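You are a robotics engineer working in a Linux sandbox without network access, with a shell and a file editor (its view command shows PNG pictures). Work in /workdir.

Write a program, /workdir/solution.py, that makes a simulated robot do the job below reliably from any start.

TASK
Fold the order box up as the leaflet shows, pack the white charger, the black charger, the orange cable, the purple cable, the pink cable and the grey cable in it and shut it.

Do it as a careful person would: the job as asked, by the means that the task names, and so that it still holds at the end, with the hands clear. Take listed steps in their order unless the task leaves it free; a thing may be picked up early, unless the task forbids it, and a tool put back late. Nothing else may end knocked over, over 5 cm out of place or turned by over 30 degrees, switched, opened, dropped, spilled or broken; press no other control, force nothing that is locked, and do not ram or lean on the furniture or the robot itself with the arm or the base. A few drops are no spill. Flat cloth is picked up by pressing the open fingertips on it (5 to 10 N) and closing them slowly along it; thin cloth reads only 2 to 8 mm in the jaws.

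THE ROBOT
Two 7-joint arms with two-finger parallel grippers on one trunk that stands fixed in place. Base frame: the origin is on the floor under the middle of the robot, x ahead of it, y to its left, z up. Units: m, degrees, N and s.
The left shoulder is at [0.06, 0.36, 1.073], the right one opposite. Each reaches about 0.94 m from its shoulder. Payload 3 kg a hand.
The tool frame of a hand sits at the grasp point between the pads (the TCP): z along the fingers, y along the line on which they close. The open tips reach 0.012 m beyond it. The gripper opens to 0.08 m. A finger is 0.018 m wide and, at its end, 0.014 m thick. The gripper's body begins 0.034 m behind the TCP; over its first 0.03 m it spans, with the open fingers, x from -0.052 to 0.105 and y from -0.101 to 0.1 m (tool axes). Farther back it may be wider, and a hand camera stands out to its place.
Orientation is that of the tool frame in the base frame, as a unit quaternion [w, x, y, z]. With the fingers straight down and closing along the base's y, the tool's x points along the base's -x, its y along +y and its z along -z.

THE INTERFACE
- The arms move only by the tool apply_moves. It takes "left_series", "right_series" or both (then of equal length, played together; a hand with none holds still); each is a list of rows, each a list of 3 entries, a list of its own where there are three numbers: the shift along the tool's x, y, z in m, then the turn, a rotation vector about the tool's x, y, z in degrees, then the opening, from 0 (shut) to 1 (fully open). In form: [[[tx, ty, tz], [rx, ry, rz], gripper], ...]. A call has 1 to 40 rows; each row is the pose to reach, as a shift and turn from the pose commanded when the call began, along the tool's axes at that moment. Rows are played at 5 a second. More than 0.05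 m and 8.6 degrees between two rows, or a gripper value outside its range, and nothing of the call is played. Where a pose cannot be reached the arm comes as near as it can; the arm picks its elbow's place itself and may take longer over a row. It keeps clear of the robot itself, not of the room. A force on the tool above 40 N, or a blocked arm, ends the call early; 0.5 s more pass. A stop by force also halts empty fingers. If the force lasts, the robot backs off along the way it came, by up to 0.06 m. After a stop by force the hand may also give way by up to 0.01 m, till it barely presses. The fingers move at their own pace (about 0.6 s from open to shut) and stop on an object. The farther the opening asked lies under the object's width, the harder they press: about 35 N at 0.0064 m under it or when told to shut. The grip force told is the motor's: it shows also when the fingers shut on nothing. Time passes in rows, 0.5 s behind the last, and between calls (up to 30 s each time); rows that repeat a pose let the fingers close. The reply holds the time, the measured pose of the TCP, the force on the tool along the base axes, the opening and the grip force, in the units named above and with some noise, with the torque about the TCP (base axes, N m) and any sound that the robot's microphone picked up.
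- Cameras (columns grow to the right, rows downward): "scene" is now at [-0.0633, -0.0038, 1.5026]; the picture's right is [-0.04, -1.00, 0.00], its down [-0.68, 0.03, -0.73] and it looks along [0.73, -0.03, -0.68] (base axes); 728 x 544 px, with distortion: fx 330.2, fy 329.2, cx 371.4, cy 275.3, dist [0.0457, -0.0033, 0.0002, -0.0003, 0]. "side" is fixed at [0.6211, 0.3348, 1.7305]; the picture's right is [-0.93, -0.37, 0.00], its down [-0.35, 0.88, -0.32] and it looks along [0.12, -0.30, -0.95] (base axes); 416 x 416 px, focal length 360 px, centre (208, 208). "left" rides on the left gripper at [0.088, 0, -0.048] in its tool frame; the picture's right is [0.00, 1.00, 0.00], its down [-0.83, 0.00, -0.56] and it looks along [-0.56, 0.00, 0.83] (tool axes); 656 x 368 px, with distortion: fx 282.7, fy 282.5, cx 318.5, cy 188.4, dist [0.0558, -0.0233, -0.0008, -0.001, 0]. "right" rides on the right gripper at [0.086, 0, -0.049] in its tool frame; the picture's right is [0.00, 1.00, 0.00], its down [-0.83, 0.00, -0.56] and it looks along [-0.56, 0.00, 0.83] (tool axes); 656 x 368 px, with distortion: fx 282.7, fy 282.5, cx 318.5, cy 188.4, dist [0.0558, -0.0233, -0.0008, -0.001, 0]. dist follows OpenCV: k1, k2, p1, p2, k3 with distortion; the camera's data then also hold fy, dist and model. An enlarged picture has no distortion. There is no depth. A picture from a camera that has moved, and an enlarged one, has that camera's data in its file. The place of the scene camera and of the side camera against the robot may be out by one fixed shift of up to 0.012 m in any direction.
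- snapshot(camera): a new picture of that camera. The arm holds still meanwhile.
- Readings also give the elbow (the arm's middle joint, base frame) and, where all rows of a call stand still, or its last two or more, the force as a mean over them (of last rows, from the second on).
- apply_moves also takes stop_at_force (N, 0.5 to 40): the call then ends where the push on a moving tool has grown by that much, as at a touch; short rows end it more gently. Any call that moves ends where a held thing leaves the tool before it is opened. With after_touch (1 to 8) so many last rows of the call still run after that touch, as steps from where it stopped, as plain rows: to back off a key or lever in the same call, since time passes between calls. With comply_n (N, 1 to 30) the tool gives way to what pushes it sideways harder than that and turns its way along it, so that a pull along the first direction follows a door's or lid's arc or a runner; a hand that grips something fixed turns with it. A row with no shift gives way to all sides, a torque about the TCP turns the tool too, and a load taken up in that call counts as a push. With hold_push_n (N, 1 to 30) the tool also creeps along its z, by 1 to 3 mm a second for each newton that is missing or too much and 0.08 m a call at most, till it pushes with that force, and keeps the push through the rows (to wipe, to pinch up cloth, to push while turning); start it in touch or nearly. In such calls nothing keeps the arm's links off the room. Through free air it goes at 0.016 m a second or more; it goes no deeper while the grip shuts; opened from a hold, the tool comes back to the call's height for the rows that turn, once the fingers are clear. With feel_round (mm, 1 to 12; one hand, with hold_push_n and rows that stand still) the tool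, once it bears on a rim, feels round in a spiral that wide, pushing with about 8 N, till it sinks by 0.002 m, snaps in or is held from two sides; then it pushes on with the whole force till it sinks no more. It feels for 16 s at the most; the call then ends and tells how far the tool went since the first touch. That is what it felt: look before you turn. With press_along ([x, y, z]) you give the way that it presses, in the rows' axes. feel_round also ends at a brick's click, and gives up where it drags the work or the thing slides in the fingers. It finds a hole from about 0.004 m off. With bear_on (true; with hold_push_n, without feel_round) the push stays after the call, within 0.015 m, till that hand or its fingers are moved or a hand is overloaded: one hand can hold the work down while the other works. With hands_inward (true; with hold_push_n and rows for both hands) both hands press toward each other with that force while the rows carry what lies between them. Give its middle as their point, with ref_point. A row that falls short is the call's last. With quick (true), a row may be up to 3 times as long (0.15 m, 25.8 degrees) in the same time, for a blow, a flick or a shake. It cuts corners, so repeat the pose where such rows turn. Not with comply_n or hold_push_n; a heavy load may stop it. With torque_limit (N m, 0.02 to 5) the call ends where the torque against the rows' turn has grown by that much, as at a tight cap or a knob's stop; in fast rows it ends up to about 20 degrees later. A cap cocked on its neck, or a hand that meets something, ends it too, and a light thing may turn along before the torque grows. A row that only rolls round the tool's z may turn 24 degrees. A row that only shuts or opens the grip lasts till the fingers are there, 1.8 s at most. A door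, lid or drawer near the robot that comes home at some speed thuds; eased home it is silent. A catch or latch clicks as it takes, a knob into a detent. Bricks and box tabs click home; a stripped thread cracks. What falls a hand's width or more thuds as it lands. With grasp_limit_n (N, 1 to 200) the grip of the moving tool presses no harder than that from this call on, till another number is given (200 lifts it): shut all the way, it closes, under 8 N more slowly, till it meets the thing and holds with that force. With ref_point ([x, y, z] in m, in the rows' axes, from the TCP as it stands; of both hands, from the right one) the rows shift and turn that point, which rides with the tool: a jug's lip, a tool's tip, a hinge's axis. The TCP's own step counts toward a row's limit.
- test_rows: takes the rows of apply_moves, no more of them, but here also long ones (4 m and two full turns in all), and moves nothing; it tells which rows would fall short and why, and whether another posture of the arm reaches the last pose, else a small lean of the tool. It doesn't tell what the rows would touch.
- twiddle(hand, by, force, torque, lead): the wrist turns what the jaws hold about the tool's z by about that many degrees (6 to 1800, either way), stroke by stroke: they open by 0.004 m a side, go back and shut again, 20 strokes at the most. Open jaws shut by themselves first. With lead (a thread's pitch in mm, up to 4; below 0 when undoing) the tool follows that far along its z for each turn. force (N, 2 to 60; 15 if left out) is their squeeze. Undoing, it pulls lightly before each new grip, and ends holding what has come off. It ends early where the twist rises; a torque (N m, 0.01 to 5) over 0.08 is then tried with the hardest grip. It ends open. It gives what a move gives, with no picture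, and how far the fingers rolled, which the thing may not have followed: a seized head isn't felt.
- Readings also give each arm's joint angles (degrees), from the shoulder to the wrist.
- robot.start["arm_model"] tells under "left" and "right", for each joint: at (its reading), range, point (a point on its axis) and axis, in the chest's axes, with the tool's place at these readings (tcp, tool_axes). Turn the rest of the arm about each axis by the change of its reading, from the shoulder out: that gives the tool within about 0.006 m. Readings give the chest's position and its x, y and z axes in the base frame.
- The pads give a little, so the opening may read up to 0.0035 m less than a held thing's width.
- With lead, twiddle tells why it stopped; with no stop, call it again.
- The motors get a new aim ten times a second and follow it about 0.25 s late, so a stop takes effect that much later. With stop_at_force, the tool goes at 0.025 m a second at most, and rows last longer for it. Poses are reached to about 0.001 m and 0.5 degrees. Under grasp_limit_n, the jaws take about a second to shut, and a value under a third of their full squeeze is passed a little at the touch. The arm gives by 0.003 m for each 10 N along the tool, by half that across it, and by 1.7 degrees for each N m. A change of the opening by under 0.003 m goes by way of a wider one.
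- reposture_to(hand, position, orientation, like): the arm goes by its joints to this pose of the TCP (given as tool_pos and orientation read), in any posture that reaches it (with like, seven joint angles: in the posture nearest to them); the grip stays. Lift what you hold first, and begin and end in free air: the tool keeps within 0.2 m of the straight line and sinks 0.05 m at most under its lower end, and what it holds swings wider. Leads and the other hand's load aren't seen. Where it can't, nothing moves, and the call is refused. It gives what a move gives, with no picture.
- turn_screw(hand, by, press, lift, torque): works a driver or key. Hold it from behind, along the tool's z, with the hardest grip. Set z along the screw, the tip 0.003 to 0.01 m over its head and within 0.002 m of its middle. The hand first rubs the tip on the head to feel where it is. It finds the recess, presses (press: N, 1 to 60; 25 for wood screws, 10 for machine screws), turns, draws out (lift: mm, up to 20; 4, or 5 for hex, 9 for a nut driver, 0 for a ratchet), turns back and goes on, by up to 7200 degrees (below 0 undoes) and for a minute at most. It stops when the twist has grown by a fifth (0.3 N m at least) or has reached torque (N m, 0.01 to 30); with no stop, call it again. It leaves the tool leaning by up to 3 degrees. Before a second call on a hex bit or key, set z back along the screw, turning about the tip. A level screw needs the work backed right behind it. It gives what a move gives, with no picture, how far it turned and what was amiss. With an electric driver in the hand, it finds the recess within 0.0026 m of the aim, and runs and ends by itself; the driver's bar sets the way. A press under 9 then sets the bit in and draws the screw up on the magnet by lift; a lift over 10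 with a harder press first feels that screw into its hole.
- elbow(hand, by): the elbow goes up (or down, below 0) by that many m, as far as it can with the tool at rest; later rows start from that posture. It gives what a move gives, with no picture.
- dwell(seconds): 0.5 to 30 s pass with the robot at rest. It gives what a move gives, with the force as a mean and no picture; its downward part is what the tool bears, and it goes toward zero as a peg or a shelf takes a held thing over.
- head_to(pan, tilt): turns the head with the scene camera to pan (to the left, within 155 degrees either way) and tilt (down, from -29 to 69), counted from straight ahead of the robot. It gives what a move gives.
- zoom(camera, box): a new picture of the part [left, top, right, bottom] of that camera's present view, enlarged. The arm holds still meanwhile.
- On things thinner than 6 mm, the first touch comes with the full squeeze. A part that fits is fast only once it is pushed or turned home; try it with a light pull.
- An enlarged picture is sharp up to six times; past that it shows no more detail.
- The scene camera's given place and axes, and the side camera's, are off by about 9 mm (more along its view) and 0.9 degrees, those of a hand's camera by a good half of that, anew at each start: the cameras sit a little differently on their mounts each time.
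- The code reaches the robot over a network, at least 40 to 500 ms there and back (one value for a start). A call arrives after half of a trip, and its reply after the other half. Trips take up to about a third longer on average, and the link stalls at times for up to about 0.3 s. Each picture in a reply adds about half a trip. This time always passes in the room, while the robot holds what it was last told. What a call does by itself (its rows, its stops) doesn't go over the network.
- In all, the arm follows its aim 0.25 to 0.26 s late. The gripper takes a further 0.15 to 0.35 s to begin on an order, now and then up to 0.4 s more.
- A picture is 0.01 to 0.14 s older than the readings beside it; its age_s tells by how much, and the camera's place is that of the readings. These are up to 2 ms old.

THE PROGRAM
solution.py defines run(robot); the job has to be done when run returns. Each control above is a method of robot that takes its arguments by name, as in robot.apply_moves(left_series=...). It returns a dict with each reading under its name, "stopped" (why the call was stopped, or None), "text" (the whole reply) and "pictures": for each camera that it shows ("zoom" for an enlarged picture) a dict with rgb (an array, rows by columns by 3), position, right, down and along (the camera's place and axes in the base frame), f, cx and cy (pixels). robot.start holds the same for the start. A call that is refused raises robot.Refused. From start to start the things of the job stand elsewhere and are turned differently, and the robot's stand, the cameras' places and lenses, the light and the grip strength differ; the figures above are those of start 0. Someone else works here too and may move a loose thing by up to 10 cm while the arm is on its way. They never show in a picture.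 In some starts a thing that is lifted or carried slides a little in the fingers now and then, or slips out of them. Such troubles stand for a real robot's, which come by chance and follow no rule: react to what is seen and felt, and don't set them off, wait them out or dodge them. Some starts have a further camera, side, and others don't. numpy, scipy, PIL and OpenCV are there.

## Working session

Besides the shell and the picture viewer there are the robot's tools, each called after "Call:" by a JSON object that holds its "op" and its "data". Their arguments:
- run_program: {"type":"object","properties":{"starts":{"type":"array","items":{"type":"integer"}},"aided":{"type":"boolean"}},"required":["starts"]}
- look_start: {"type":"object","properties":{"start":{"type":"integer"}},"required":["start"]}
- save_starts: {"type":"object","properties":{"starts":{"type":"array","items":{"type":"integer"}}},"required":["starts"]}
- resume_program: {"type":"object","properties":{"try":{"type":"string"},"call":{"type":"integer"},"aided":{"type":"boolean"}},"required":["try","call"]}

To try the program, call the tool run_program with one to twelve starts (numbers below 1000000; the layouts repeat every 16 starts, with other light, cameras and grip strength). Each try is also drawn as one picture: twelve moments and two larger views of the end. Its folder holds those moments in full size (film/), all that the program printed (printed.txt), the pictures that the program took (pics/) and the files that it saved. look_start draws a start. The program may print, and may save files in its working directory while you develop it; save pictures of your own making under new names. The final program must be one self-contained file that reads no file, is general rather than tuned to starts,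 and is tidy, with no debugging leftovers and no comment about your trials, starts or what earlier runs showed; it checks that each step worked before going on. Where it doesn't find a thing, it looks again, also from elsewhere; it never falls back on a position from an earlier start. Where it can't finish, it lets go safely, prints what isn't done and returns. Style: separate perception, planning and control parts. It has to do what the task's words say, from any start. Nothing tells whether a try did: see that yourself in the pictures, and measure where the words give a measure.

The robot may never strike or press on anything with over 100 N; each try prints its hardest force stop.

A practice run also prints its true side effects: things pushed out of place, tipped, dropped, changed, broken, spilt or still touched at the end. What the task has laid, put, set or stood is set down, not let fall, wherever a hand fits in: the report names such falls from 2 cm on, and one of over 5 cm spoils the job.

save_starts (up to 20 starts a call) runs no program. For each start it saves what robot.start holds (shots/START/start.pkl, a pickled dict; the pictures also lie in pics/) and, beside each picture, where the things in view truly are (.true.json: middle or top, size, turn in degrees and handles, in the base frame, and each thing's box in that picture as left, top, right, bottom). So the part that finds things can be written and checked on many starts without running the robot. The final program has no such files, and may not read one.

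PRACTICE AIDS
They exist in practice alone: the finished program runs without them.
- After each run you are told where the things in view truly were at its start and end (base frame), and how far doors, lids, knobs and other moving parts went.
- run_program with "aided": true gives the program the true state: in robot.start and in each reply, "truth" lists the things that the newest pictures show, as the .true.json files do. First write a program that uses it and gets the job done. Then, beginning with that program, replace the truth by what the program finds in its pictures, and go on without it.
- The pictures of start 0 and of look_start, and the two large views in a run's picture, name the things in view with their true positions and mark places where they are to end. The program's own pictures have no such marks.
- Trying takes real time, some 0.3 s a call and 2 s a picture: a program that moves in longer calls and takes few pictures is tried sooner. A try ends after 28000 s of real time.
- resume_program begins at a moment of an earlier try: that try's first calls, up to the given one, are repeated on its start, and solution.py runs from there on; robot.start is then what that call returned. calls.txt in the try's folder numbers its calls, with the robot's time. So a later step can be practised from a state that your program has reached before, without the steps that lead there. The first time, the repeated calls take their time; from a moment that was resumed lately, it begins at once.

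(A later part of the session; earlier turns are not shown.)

View /tmp/a.png

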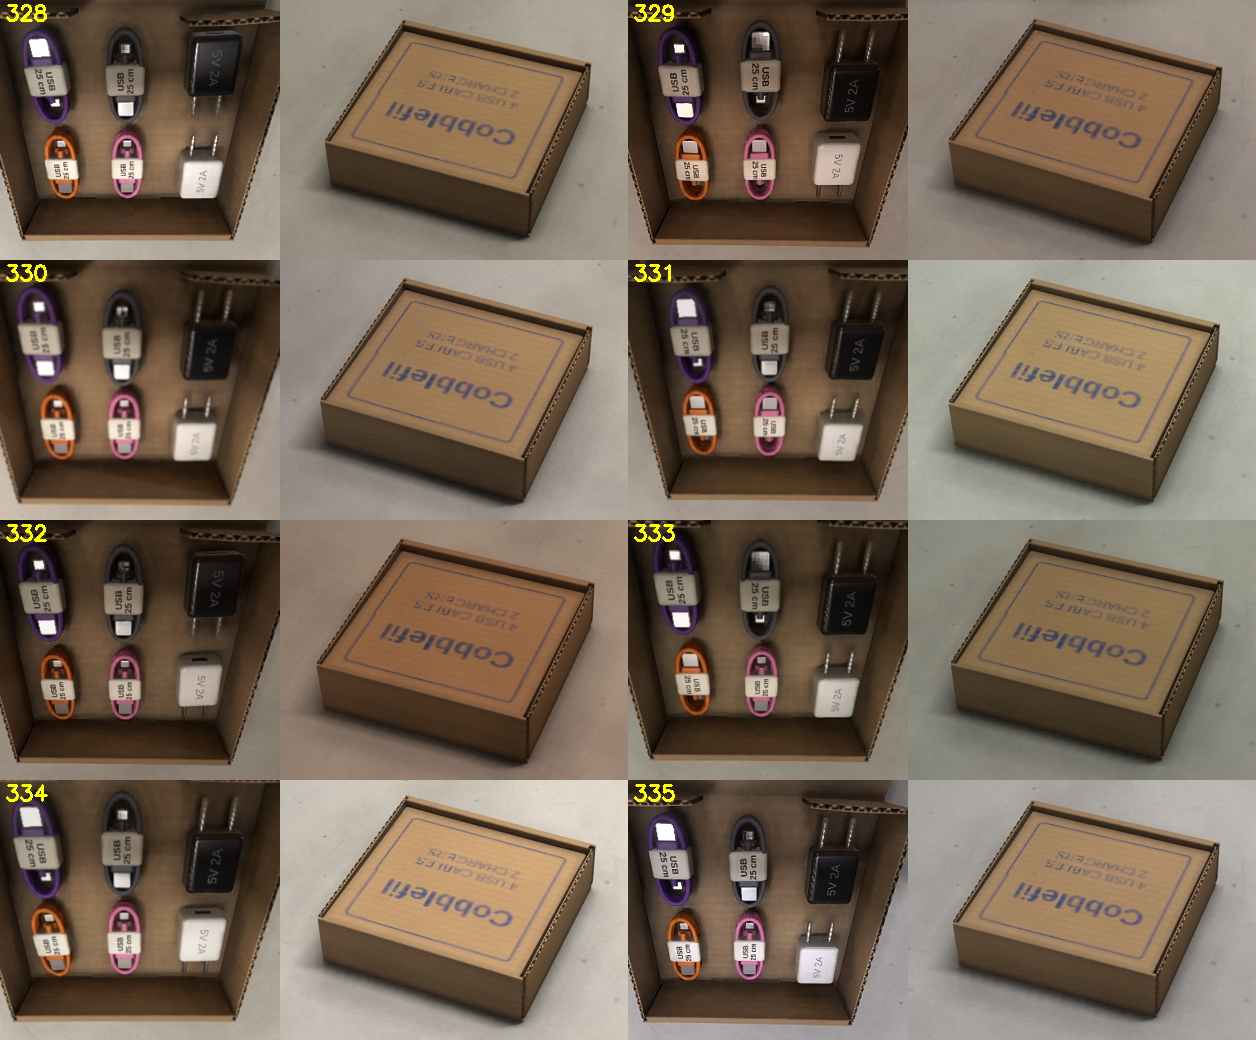

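Call:
{"op": "run_program", "data": {"starts": [400,401,402,403,404,405,406,407]}}

```text
start 400: the program ran to its end; ended at 689 s after 288 calls; force stops 0; side effects: none; picture: runs/072_start400/film.png
truly, at the start (base frame, m): order box middle [0.697, 0.087, 0.741], turned 17.0 degrees; white charger middle [0.812, -0.158, 0.752], turned -73.0 degrees; order box inside top [0.697, 0.089, 0.743], turned 17.0 degrees; black charger middle [0.664, -0.298, 0.752], turned -172.0 degrees; orange cable middle [0.587, -0.272, 0.749], turned -72.0 degrees; purple cable middle [0.751, -0.308, 0.749], turned 64.0 degrees; pink cable middle [0.883, -0.32, 0.749], turned 123.0 degrees; grey cable middle [0.719, -0.163, 0.749], turned -174.0 degrees; order box back wall middle [0.665, 0.194, 0.741], turned to -0.0 degrees (shut 90.0, open 0.0); order box left back ear middle [0.553, 0.16, 0.741], turned to 0.0 degrees (shut 90.0, open 0.0); order box right back ear middle [0.776, 0.228, 0.741], turned to 0.0 degrees (shut 90.0, open 0.0); order box left side middle [0.586, 0.054, 0.741], turned to 0.0 degrees (shut 90.0, open 0.0); order box right side middle [0.809, 0.121, 0.741], turned to 0.0 degrees (shut 90.0, open 0.0); order box lid middle [0.634, 0.296, 0.741], turned to 0.0 degrees (shut 90.0, open 0.0); order box front wall middle [0.73, -0.02, 0.741], turned to -0.0 degrees (shut 90.0, open 0.0); order box left lid wing middle [0.531, 0.268, 0.741], turned to 0.0 degrees (shut 90.0, open 0.0)
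truly, at the end (base frame, m): order box middle [0.679, 0.035, 0.741], turned 69.0 degrees; white charger middle [0.733, 0.075, 0.755], turned -19.0 degrees; order box inside top [0.677, 0.036, 0.743], turned 69.0 degrees; black charger middle [0.659, 0.104, 0.755], turned 159.0 degrees; orange cable middle [0.692, -0.036, 0.752], turned -23.0 degrees; purple cable middle [0.618, -0.008, 0.752], turned -21.0 degrees; pink cable middle [0.712, 0.018, 0.752], turned 160.0 degrees; grey cable middle [0.639, 0.046, 0.752], turned 159.0 degrees
truly, parts that move: order box back wall turns from 90 (shut) to 0 (open) degrees: -0 at the start, -1.2 to 90.5 on the way, 90 at the end; order box left back ear turns from 90 (shut) to 0 (open) degrees: 0 at the start, -0.6 to 132.2 on the way, 89.7 at the end; order box right back ear turns from 90 (shut) to 0 (open) degrees: 0 at the start, -6.5 to 129.6 on the way, 89.8 at the end; order box left side turns from 90 (shut) to 0 (open) degrees: 0 at the start, -0.2 to 89.4 on the way, 89.4 at the end; order box right side turns from 90 (shut) to 0 (open) degrees: 0 at the start, 0 to 89.4 on the way, 89.4 at the end; order box lid turns from 90 (shut) to 0 (open) degrees: 0 at the start, 0 to 92.2 on the way, 92.2 at the end; order box front wall turns from 90 (shut) to 0 (open) degrees: -0 at the start, -0 to 90.3 on the way, 89.6 at the end; order box left lid wing turns from 90 (shut) to 0 (open) degrees: 0 at the start, -0.1 to 103.2 on the way, 87.9 at the end
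The box is folded, packed and shut.

start 401: the program ran to its end; ended at 856 s after 326 calls; force stops 0; side effects: none; picture: runs/072_start401/film.png
truly, at the start (base frame, m): order box middle [0.669, 0.149, 0.741], turned 2.0 degrees; white charger middle [0.869, 0.11, 0.752], turned 164.0 degrees; order box inside top [0.669, 0.15, 0.743], turned 2.0 degrees; black charger middle [0.734, -0.145, 0.752], turned -77.0 degrees; orange cable middle [0.653, -0.133, 0.749], turned -156.0 degrees; purple cable middle [0.727, -0.284, 0.749], turned -46.0 degrees; pink cable middle [0.868, -0.15, 0.749], turned 40.0 degrees; grey cable middle [0.833, -0.068, 0.749], turned -165.0 degrees; order box back wall middle [0.665, 0.26, 0.741], turned to -0.0 degrees (shut 90.0, open 0.0); order box left back ear middle [0.548, 0.255, 0.741], turned to 0.0 degrees (shut 90.0, open 0.0); order box lid middle [0.66, 0.367, 0.741], turned to 0.0 degrees (shut 90.0, open 0.0); order box left side middle [0.553, 0.144, 0.741], turned to 0.0 degrees (shut 90.0, open 0.0); order box left lid wing middle [0.554, 0.365, 0.741], turned to 0.0 degrees (shut 90.0, open 0.0); order box right back ear middle [0.781, 0.265, 0.741], turned to 0.0 degrees (shut 90.0, open 0.0); order box right lid wing middle [0.767, 0.374, 0.741], turned to 0.0 degrees (shut 90.0, open 0.0); order box right side middle [0.786, 0.153, 0.741], turned to 0.0 degrees (shut 90.0, open 0.0)
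truly, at the end (base frame, m): order box middle [0.682, 0.034, 0.741], turned 69.0 degrees; white charger middle [0.733, 0.078, 0.755], turned 160.0 degrees; order box inside top [0.68, 0.034, 0.743], turned 69.0 degrees; black charger middle [0.662, 0.103, 0.755], turned -17.0 degrees; orange cable middle [0.698, -0.035, 0.752], turned 159.0 degrees; purple cable middle [0.623, -0.008, 0.752], turned -20.0 degrees; pink cable middle [0.717, 0.019, 0.752], turned -20.0 degrees; grey cable middle [0.642, 0.046, 0.752], turned 160.0 degrees
truly, parts that move: order box back wall turns from 90 (shut) to 0 (open) degrees: -0 at the start, -0.6 to 90.5 on the way, 90.3 at the end; order box left back ear turns from 90 (shut) to 0 (open) degrees: 0 at the start, -1.7 to 134.8 on the way, 89.8 at the end; order box lid turns from 90 (shut) to 0 (open) degrees: 0 at the start, 0 to 91.3 on the way, 91.3 at the end; order box left side turns from 90 (shut) to 0 (open) degrees: 0 at the start, -0.2 to 89.3 on the way, 89.3 at the end; order box left lid wing turns from 90 (shut) to 0 (open) degrees: 0 at the start, 0 to 106.2 on the way, 87.8 at the end; order box right back ear turns from 90 (shut) to 0 (open) degrees: 0 at the start, -3.3 to 129.2 on the way, 89.8 at the end; order box right lid wing turns from 90 (shut) to 0 (open) degrees: 0 at the start, -1.3 to 95.4 on the way, 87.8 at the end; order box right side turns from 90 (shut) to 0 (open) degrees: 0 at the start, 0 to 89.3 on the way, 89.3 at the end
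Not done yet: raise the sides.
The box is folded, packed and shut.

start 402: the program ran to its end; ended at 447 s after 152 calls; force stops 5, the hardest at 62 N; side effects: none; picture: runs/072_start402/film.png
truly, at the start (base frame, m): order box middle [0.726, 0.013, 0.741], turned 8.0 degrees; white charger middle [0.91, -0.201, 0.752], turned -64.0 degrees; order box inside top [0.725, 0.014, 0.743], turned 8.0 degrees; black charger middle [0.62, -0.296, 0.752], turned -2.0 degrees; orange cable middle [0.661, -0.453, 0.749], turned -118.0 degrees; purple cable middle [0.867, -0.306, 0.749], turned -79.0 degrees; pink cable middle [0.776, -0.293, 0.749], turned 168.0 degrees; grey cable middle [0.639, -0.378, 0.749], turned 163.0 degrees; order box left back ear middle [0.595, 0.106, 0.741], turned to 0.0 degrees (shut 90.0, open 0.0); order box left side middle [0.61, -0.004, 0.741], turned to 0.0 degrees (shut 90.0, open 0.0); order box left lid wing middle [0.589, 0.217, 0.741], turned to 0.0 degrees (shut 90.0, open 0.0); order box left front ear middle [0.626, -0.115, 0.741], turned to -0.0 degrees (shut 90.0, open 0.0); order box back wall middle [0.71, 0.123, 0.741], turned to -0.0 degrees (shut 90.0, open 0.0); order box lid middle [0.695, 0.229, 0.741], turned to 0.0 degrees (shut 90.0, open 0.0); order box front wall middle [0.742, -0.098, 0.741], turned to -0.0 degrees (shut 90.0, open 0.0); order box wall top middle [0.746, -0.126, 0.741], turned to -0.0 degrees (shut 90.0, open 0.0)
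truly, at the end (base frame, m): order box middle [0.316, 0.104, 0.089], turned -173.0 degrees; white charger middle [0.7, -0.288, 0.752], turned -71.0 degrees; order box inside top [0.315, 0.105, 0.087], turned -173.0 degrees; black charger middle [0.62, -0.296, 0.752], turned -2.0 degrees; orange cable middle [0.661, -0.453, 0.749], turned -118.0 degrees; purple cable middle [0.792, -0.369, 0.749], turned -83.0 degrees; pink cable middle [0.776, -0.293, 0.749], turned 168.0 degrees; grey cable middle [0.639, -0.378, 0.749], turned 163.0 degrees
truly, parts that move: order box left back ear turns from 90 (shut) to 0 (open) degrees: 0 at the start, -2.9 to 133.4 on the way, 89.9 at the end; order box left side turns from 90 (shut) to 0 (open) degrees: 0 at the start, -0.1 to 92.1 on the way, 78.2 at the end; order box left lid wing turns from 90 (shut) to 0 (open) degrees: 0 at the start, 0 to 0 on the way, 0 at the end; order box left front ear turns from 90 (shut) to 0 (open) degrees: -0 at the start, -3 to 136.7 on the way, 106.3 at the end; order box back wall turns from 90 (shut) to 0 (open) degrees: -0 at the start, -0.4 to 0.2 on the way, -0.1 at the end; order box lid turns from 90 (shut) to 0 (open) degrees: 0 at the start, 0 to 0.4 on the way, 0.1 at the end; order box front wall turns from 90 (shut) to 0 (open) degrees: -0 at the start, -0.7 to 90.6 on the way, 84.9 at the end; order box wall top turns from 90 (shut) to 0 (open) degrees: -0 at the start, -0.2 to 71 on the way, 45.3 at the end
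Trouble while trying to fold the front wall: a pose is out of reach.
Trouble while trying to fold the front wall: stopped in row 31 (right hand): the arm was blocked; the commanded pose is now the measured one.
Trouble while trying to fold the front wall: the wall is not in the fingers.
Trouble while trying to fold the front wall: stopped in row 3 (right hand): the force on the tool passed its limit at 46 N (the readings are from after the stop); the commanded pose is now the measured one.
Trouble while trying to fold the front wall: the box is not to be seen.
Trouble while trying to fold the front wall: the box is not to be seen.
Trouble while trying to fold the front wall: the box is not to be seen.
Trouble while trying to fold the front wall: the box is not to be seen.
Not done: fold the front wall; crease the back wall and the flap; crease the lid's wings; pack the white charger; pack the black charger; pack the orange cable; pack the purple cable; pack the pink cable; pack the grey cable; swing the lid over; tuck in the flap.

start 403: the program ran to its end; ended at 787 s after 339 calls; force stops 0; side effects: none; picture: runs/072_start403/film.png
truly, at the start (base frame, m): order box middle [0.667, 0.199, 0.741], turned 15.0 degrees; white charger middle [0.649, -0.103, 0.752], turned 89.0 degrees; order box inside top [0.667, 0.201, 0.743], turned 15.0 degrees; black charger middle [0.734, -0.161, 0.752], turned -172.0 degrees; orange cable middle [0.575, -0.068, 0.749], turned 19.0 degrees; purple cable middle [0.64, -0.221, 0.749], turned -27.0 degrees; pink cable middle [0.874, -0.061, 0.749], turned -123.0 degrees; grey cable middle [0.856, -0.151, 0.749], turned -60.0 degrees; order box back wall middle [0.639, 0.307, 0.741], turned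 to -0.0 degrees (shut 90.0, open 0.0); order box left side middle [0.554, 0.169, 0.741], turned to 0.0 degrees (shut 90.0, open 0.0); order box front wall middle [0.695, 0.091, 0.741], turned to -0.0 degrees (shut 90.0, open 0.0); order box left back ear middle [0.526, 0.277, 0.741], turned to 0.0 degrees (shut 90.0, open 0.0); order box right side middle [0.78, 0.228, 0.741], turned to 0.0 degrees (shut 90.0, open 0.0); order box wall top middle [0.703, 0.063, 0.741], turned to -0.0 degrees (shut 90.0, open 0.0); order box right back ear middle [0.752, 0.336, 0.741], turned to 0.0 degrees (shut 90.0, open 0.0); order box left front ear middle [0.583, 0.061, 0.741], turned to -0.0 degrees (shut 90.0, open 0.0)
truly, at the end (base frame, m): order box middle [0.678, 0.037, 0.741], turned 69.0 degrees; white charger middle [0.737, 0.079, 0.755], turned -20.0 degrees; order box inside top [0.676, 0.038, 0.743], turned 69.0 degrees; black charger middle [0.659, 0.107, 0.755], turned 159.0 degrees; orange cable middle [0.693, -0.033, 0.752], turned -21.0 degrees; purple cable middle [0.616, -0.004, 0.752], turned -21.0 degrees; pink cable middle [0.713, 0.021, 0.752], turned 159.0 degrees; grey cable middle [0.638, 0.048, 0.752], turned -21.0 degrees
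truly, parts that move: order box back wall turns from 90 (shut) to 0 (open) degrees: -0 at the start, -0.6 to 90.5 on the way, 90.3 at the end; order box left side turns from 90 (shut) to 0 (open) degrees: 0 at the start, -0.1 to 89.3 on the way, 89.3 at the end; order box front wall turns from 90 (shut) to 0 (open) degrees: -0 at the start, -0.1 to 90.2 on the way, 89.5 at the end; order box left back ear turns from 90 (shut) to 0 (open) degrees: 0 at the start, -0.6 to 134.4 on the way, 89.8 at the end; order box right side turns from 90 (shut) to 0 (open) degrees: 0 at the start, 0 to 89.3 on the way, 89.3 at the end; order box wall top turns from 90 (shut) to 0 (open) degrees: -0 at the start, -0.2 to 80.2 on the way, 78 at the end; order box right back ear turns from 90 (shut) to 0 (open) degrees: 0 at the start, -6.1 to 126.8 on the way, 89.8 at the end; order box left front ear turns from 90 (shut) to 0 (open) degrees: -0 at the start, -0.6 to 134.7 on the way, 89.6 at the end
Trouble while trying to make room: the black charger is not in the fingers.
Trouble while trying to pack the grey cable: stopped in row 11 (right hand): the held thing left the tool; the commanded pose is now the measured one.
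The box is folded, packed and shut.

start 404: the program ran to its end; ended at 850 s after 331 calls; force stops 0; side effects: none; picture: runs/072_start404/film.png
truly, at the start (base frame, m): order box middle [0.72, 0.254, 0.741], turned 3.0 degrees; white charger middle [0.635, -0.139, 0.752], turned 113.0 degrees; order box inside top [0.72, 0.255, 0.743], turned 3.0 degrees; black charger middle [0.625, -0.252, 0.752], turned -76.0 degrees; orange cable middle [0.765, 0.004, 0.749], turned -164.0 degrees; purple cable middle [0.829, -0.16, 0.749], turned -136.0 degrees; pink cable middle [0.707, -0.265, 0.749], turned 157.0 degrees; grey cable middle [0.6, -0.055, 0.749], turned 114.0 degrees; order box left side middle [0.603, 0.248, 0.741], turned to 0.0 degrees (shut 90.0, open 0.0); order box left front ear middle [0.608, 0.136, 0.741], turned to -0.0 degrees (shut 90.0, open 0.0); order box left back ear middle [0.598, 0.359, 0.741], turned to 0.0 degrees (shut 90.0, open 0.0); order box front wall middle [0.725, 0.142, 0.741], turned to -0.0 degrees (shut 90.0, open 0.0); order box wall top middle [0.726, 0.113, 0.741], turned to -0.0 degrees (shut 90.0, open 0.0); order box inner wall middle [0.727, 0.086, 0.741], turned to -0.0 degrees (shut 90.0, open 0.0); order box back wall middle [0.715, 0.365, 0.741], turned to -0.0 degrees (shut 90.0, open 0.0); order box right side middle [0.836, 0.259, 0.741], turned to 0.0 degrees (shut 90.0, open 0.0)
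truly, at the end (base frame, m): order box middle [0.681, 0.034, 0.741], turned 69.0 degrees; white charger middle [0.736, 0.079, 0.755], turned 158.0 degrees; order box inside top [0.68, 0.035, 0.743], turned 69.0 degrees; black charger middle [0.663, 0.106, 0.755], turned -19.0 degrees; orange cable middle [0.694, -0.031, 0.752], turned 156.0 degrees; purple cable middle [0.622, -0.007, 0.752], turned 160.0 degrees; pink cable middle [0.715, 0.021, 0.752], turned 159.0 degrees; grey cable middle [0.642, 0.048, 0.752], turned -20.0 degrees
truly, parts that move: order box left side turns from 90 (shut) to 0 (open) degrees: 0 at the start, -0.2 to 89.4 on the way, 89.4 at the end; order box left front ear turns from 90 (shut) to 0 (open) degrees: -0 at the start, -2.6 to 133.1 on the way, 89.6 at the end; order box left back ear turns from 90 (shut) to 0 (open) degrees: 0 at the start, -2.6 to 131.8 on the way, 89.9 at the end; order box front wall turns from 90 (shut) to 0 (open) degrees: -0 at the start, -0 to 90.6 on the way, 89.6 at the end; order box wall top turns from 90 (shut) to 0 (open) degrees: -0 at the start, -0.2 to 80 on the way, 76.8 at the end; order box inner wall turns from 90 (shut) to 0 (open) degrees: -0 at the start, -0 to 112 on the way, 102.1 at the end; order box back wall turns from 90 (shut) to 0 (open) degrees: -0 at the start, -0.9 to 90.5 on the way, 90.4 at the end; order box right side turns from 90 (shut) to 0 (open) degrees: 0 at the start, 0 to 89.5 on the way, 89.5 at the end
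Trouble while trying to make room: stopped in row 6 (right hand): the held thing left the tool; the commanded pose is now the measured one.
Trouble while trying to make room: stopped in row 15 (right hand): the held thing left the tool; the commanded pose is now the measured one.
Trouble while trying to pack the white charger: the white charger is not in the fingers.
The box is folded, packed and shut.

start 405: the program ran to its end; ended at 796 s after 316 calls; force stops 0; side effects: none; picture: runs/072_start405/film.png
truly, at the start (base frame, m): order box middle [0.711, 0.138, 0.741], turned 10.0 degrees; white charger middle [0.789, -0.126, 0.752], turned 116.0 degrees; order box inside top [0.711, 0.14, 0.743], turned 10.0 degrees; black charger middle [0.889, -0.17, 0.752], turned 133.0 degrees; orange cable middle [0.663, -0.181, 0.749], turned 133.0 degrees; purple cable middle [0.722, -0.305, 0.749], turned -42.0 degrees; pink cable middle [0.644, -0.074, 0.749], turned -25.0 degrees; grey cable middle [0.588, -0.163, 0.749], turned 80.0 degrees; order box left side middle [0.596, 0.118, 0.741], turned to 0.0 degrees (shut 90.0, open 0.0); order box left back ear middle [0.576, 0.227, 0.741], turned to 0.0 degrees (shut 90.0, open 0.0); order box back wall middle [0.691, 0.248, 0.741], turned to -0.0 degrees (shut 90.0, open 0.0); order box left front ear middle [0.616, 0.007, 0.741], turned to -0.0 degrees (shut 90.0, open 0.0); order box front wall middle [0.731, 0.028, 0.741], turned to -0.0 degrees (shut 90.0, open 0.0); order box left lid wing middle [0.566, 0.337, 0.741], turned to 0.0 degrees (shut 90.0, open 0.0); order box wall top middle [0.736, 0.001, 0.741], turned to -0.0 degrees (shut 90.0, open 0.0); order box lid middle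 [0.672, 0.353, 0.741], turned to 0.0 degrees (shut 90.0, open 0.0)
truly, at the end (base frame, m): order box middle [0.679, 0.036, 0.741], turned 69.0 degrees; white charger middle [0.733, 0.078, 0.755], turned 159.0 degrees; order box inside top [0.678, 0.036, 0.743], turned 69.0 degrees; black charger middle [0.659, 0.107, 0.755], turned 159.0 degrees; orange cable middle [0.693, -0.034, 0.752], turned 159.0 degrees; purple cable middle [0.621, -0.007, 0.752], turned -21.0 degrees; pink cable middle [0.713, 0.019, 0.752], turned -20.0 degrees; grey cable middle [0.639, 0.048, 0.752], turned -20.0 degrees
truly, parts that move: order box left side turns from 90 (shut) to 0 (open) degrees: 0 at the start, -0.2 to 89.3 on the way, 89.3 at the end; order box left back ear turns from 90 (shut) to 0 (open) degrees: 0 at the start, -2.1 to 131.9 on the way, 89.8 at the end; order box back wall turns from 90 (shut) to 0 (open) degrees: -0 at the start, -0.8 to 90.5 on the way, 90.3 at the end; order box left front ear turns from 90 (shut) to 0 (open) degrees: -0 at the start, -2.1 to 133.7 on the way, 89.6 at the end; order box front wall turns from 90 (shut) to 0 (open) degrees: -0 at the start, -0.3 to 90.4 on the way, 89.6 at the end; order box left lid wing turns from 90 (shut) to 0 (open) degrees: 0 at the start, -0.2 to 99.6 on the way, 87.8 at the end; order box wall top turns from 90 (shut) to 0 (open) degrees: -0 at the start, -0.2 to 80.1 on the way, 77.3 at the end; order box lid turns from 90 (shut) to 0 (open) degrees: 0 at the start, 0 to 91.3 on the way, 91.3 at the end
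Trouble while trying to make room: the grey cable is not in the fingers.
The box is folded, packed and shut.

start 406: the program ran to its end; ended at 893 s after 326 calls; force stops 0; side effects: none; picture: runs/072_start406/film.png
truly, at the start (base frame, m): order box middle [0.689, 0.225, 0.741], turned 32.0 degrees; white charger middle [0.772, -0.1, 0.752], turned 76.0 degrees; order box inside top [0.688, 0.227, 0.743], turned 32.0 degrees; black charger middle [0.606, -0.207, 0.752], turned 35.0 degrees; orange cable middle [0.592, -0.018, 0.749], turned -131.0 degrees; purple cable middle [0.728, -0.208, 0.749], turned 46.0 degrees; pink cable middle [0.698, -0.019, 0.749], turned 5.0 degrees; grey cable middle [0.897, -0.146, 0.749], turned -89.0 degrees; order box left side middle [0.59, 0.164, 0.741], turned to 0.0 degrees (shut 90.0, open 0.0); order box left back ear middle [0.531, 0.259, 0.741], turned to 0.0 degrees (shut 90.0, open 0.0); order box left front ear middle [0.649, 0.069, 0.741], turned to -0.0 degrees (shut 90.0, open 0.0); order box back wall middle [0.63, 0.321, 0.741], turned to -0.0 degrees (shut 90.0, open 0.0); order box left lid wing middle [0.482, 0.358, 0.741], turned to 0.0 degrees (shut 90.0, open 0.0); order box front wall middle [0.748, 0.13, 0.741], turned to -0.0 degrees (shut 90.0, open 0.0); order box lid middle [0.574, 0.411, 0.741], turned to -0.0 degrees (shut 90.0, open 0.0); order box wall top middle [0.763, 0.106, 0.741], turned to -0.0 degrees (shut 90.0, open 0.0)
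truly, at the end (base frame, m): order box middle [0.685, 0.032, 0.741], turned 69.0 degrees; white charger middle [0.742, 0.074, 0.755], turned -20.0 degrees; order box inside top [0.683, 0.033, 0.743], turned 69.0 degrees; black charger middle [0.666, 0.1, 0.755], turned -19.0 degrees; orange cable middle [0.7, -0.039, 0.752], turned 160.0 degrees; purple cable middle [0.626, -0.013, 0.752], turned -20.0 degrees; pink cable middle [0.718, 0.016, 0.752], turned -20.0 degrees; grey cable middle [0.644, 0.042, 0.752], turned -20.0 degrees
truly, parts that move: order box left side turns from 90 (shut) to 0 (open) degrees: 0 at the start, -0.1 to 89.3 on the way, 89.3 at the end; order box left back ear turns from 90 (shut) to 0 (open) degrees: 0 at the start, -0.9 to 133 on the way, 89.8 at the end; order box left front ear turns from 90 (shut) to 0 (open) degrees: -0 at the start, -0.9 to 132.2 on the way, 89.6 at the end; order box back wall turns from 90 (shut) to 0 (open) degrees: -0 at the start, -0.5 to 90.5 on the way, 90.3 at the end; order box left lid wing turns from 90 (shut) to 0 (open) degrees: 0 at the start, 0 to 99.6 on the way, 87.8 at the end; order box front wall turns from 90 (shut) to 0 (open) degrees: -0 at the start, -0 to 90.6 on the way, 89.5 at the end; order box lid turns from 90 (shut) to 0 (open) degrees: -0 at the start, -0.1 to 91.3 on the way, 91.3 at the end; order box wall top turns from 90 (shut) to 0 (open) degrees: -0 at the start, -0.2 to 80.3 on the way, 77.9 at the end
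Trouble while trying to make room: stopped in row 3 (right hand): the held thing left the tool; the commanded pose is now the measured one.
The box is folded, packed and shut.

start 407: the program ran to its end; ended at 747 s after 319 calls; force stops 0; side effects: none; picture: runs/072_start407/film.png
truly, at the start (base frame, m): order box middle [0.724, 0.103, 0.741], turned -4.0 degrees; white charger middle [0.82, -0.169, 0.752], turned -121.0 degrees; order box inside top [0.724, 0.105, 0.743], turned -4.0 degrees; black charger middle [0.598, -0.127, 0.752], turned 66.0 degrees; orange cable middle [0.76, -0.253, 0.749], turned -125.0 degrees; purple cable middle [0.902, -0.278, 0.749], turned 115.0 degrees; pink cable middle [0.703, -0.159, 0.749], turned -160.0 degrees; grey cable middle [0.635, -0.227, 0.749], turned -28.0 degrees; order box left side middle [0.607, 0.11, 0.741], turned to 0.0 degrees (shut 90.0, open 0.0); order box left back ear middle [0.615, 0.221, 0.741], turned to 0.0 degrees (shut 90.0, open 0.0); order box back wall middle [0.731, 0.214, 0.741], turned to -0.0 degrees (shut 90.0, open 0.0); order box left front ear middle [0.6, -0.002, 0.741], turned to -0.0 degrees (shut 90.0, open 0.0); order box front wall middle [0.717, -0.009, 0.741], turned to -0.0 degrees (shut 90.0, open 0.0); order box wall top middle [0.715, -0.037, 0.741], turned to -0.0 degrees (shut 90.0, open 0.0); order box right side middle [0.84, 0.095, 0.741], turned to 0.0 degrees (shut 90.0, open 0.0); order box right back ear middle [0.847, 0.206, 0.741], turned to 0.0 degrees (shut 90.0, open 0.0)
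truly, at the end (base frame, m): order box middle [0.68, 0.033, 0.741], turned 69.0 degrees; white charger middle [0.733, 0.075, 0.755], turned 160.0 degrees; order box inside top [0.678, 0.033, 0.743], turned 69.0 degrees; black charger middle [0.664, 0.102, 0.755], turned -19.0 degrees; orange cable middle [0.693, -0.04, 0.752], turned 156.0 degrees; purple cable middle [0.621, -0.009, 0.752], turned 162.0 degrees; pink cable middle [0.714, 0.016, 0.752], turned 160.0 degrees; grey cable middle [0.642, 0.045, 0.752], turned -20.0 degrees
truly, parts that move: order box left side turns from 90 (shut) to 0 (open) degrees: 0 at the start, -0.1 to 89.4 on the way, 89.4 at the end; order box left back ear turns from 90 (shut) to 0 (open) degrees: 0 at the start, -2.2 to 132 on the way, 89.9 at the end; order box back wall turns from 90 (shut) to 0 (open) degrees: -0 at the start, -1.1 to 90.5 on the way, 90.4 at the end; order box left front ear turns from 90 (shut) to 0 (open) degrees: -0 at the start, -2.2 to 133 on the way, 89.6 at the end; order box front wall turns from 90 (shut) to 0 (open) degrees: -0 at the start, -0 to 90.4 on the way, 89.6 at the end; order box wall top turns from 90 (shut) to 0 (open) degrees: -0 at the start, -0.2 to 80.2 on the way, 77.4 at the end; order box right side turns from 90 (shut) to 0 (open) degrees: 0 at the start, 0 to 89.4 on the way, 89.4 at the end; order box right back ear turns from 90 (shut) to 0 (open) degrees: 0 at the start, -2.8 to 128.7 on the way, 89.9 at the end
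The box is folded, packed and shut.
```

```bash
cd /workdir && ls runs/072_start402 && ls runs/072_start402/film | head -30 && cat runs/072_start402/printed.txt && wc -l runs/072_start402/calls.txt && wc -l src/*.py solution.py
```

```text
calls.txt
film
film.png
pics
printed.txt
solution.py
00_0s.png
01_19s.png
02_41s.png
03_73s.png
04_94s.png
05_125s.png
06_155s.png
07_202s.png
08_243s.png
09_312s.png
10_369s.png
11_447s.png
Trouble while trying to fold the front wall: a pose is out of reach.
Trouble while trying to fold the front wall: stopped in row 31 (right hand): the arm was blocked; the commanded pose is now the measured one.
Trouble while trying to fold the front wall: the wall is not in the fingers.
Trouble while trying to fold the front wall: stopped in row 3 (right hand): the force on the tool passed its limit at 46 N (the readings are from after the stop); the commanded pose is now the measured one.
Trouble while trying to fold the front wall: the box is not to be seen.
Trouble while trying to fold the front wall: the box is not to be seen.
Trouble while trying to fold the front wall: the box is not to be seen.
Trouble while trying to fold the front wall: the box is not to be seen.
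Not done: fold the front wall; crease the back wall and the flap; crease the lid's wings; pack the white charger; pack the black charger; pack the orange cable; pack the purple cable; pack the pink cable; pack the grey cable; swing the lid over; tuck in the flap.
152 runs/072_start402/calls.txt
   127 src/a_geometry.py
   120 src/b1_model.py
   311 src/b2_perception.py
   189 src/b3_items.py
    55 src/b4_eyes.py
   305 src/c1_goods.py
   216 src/c2_folds.py
   149 src/d_control.py
   751 src/e_job.py
  2223 solution.py
  4446 total
```

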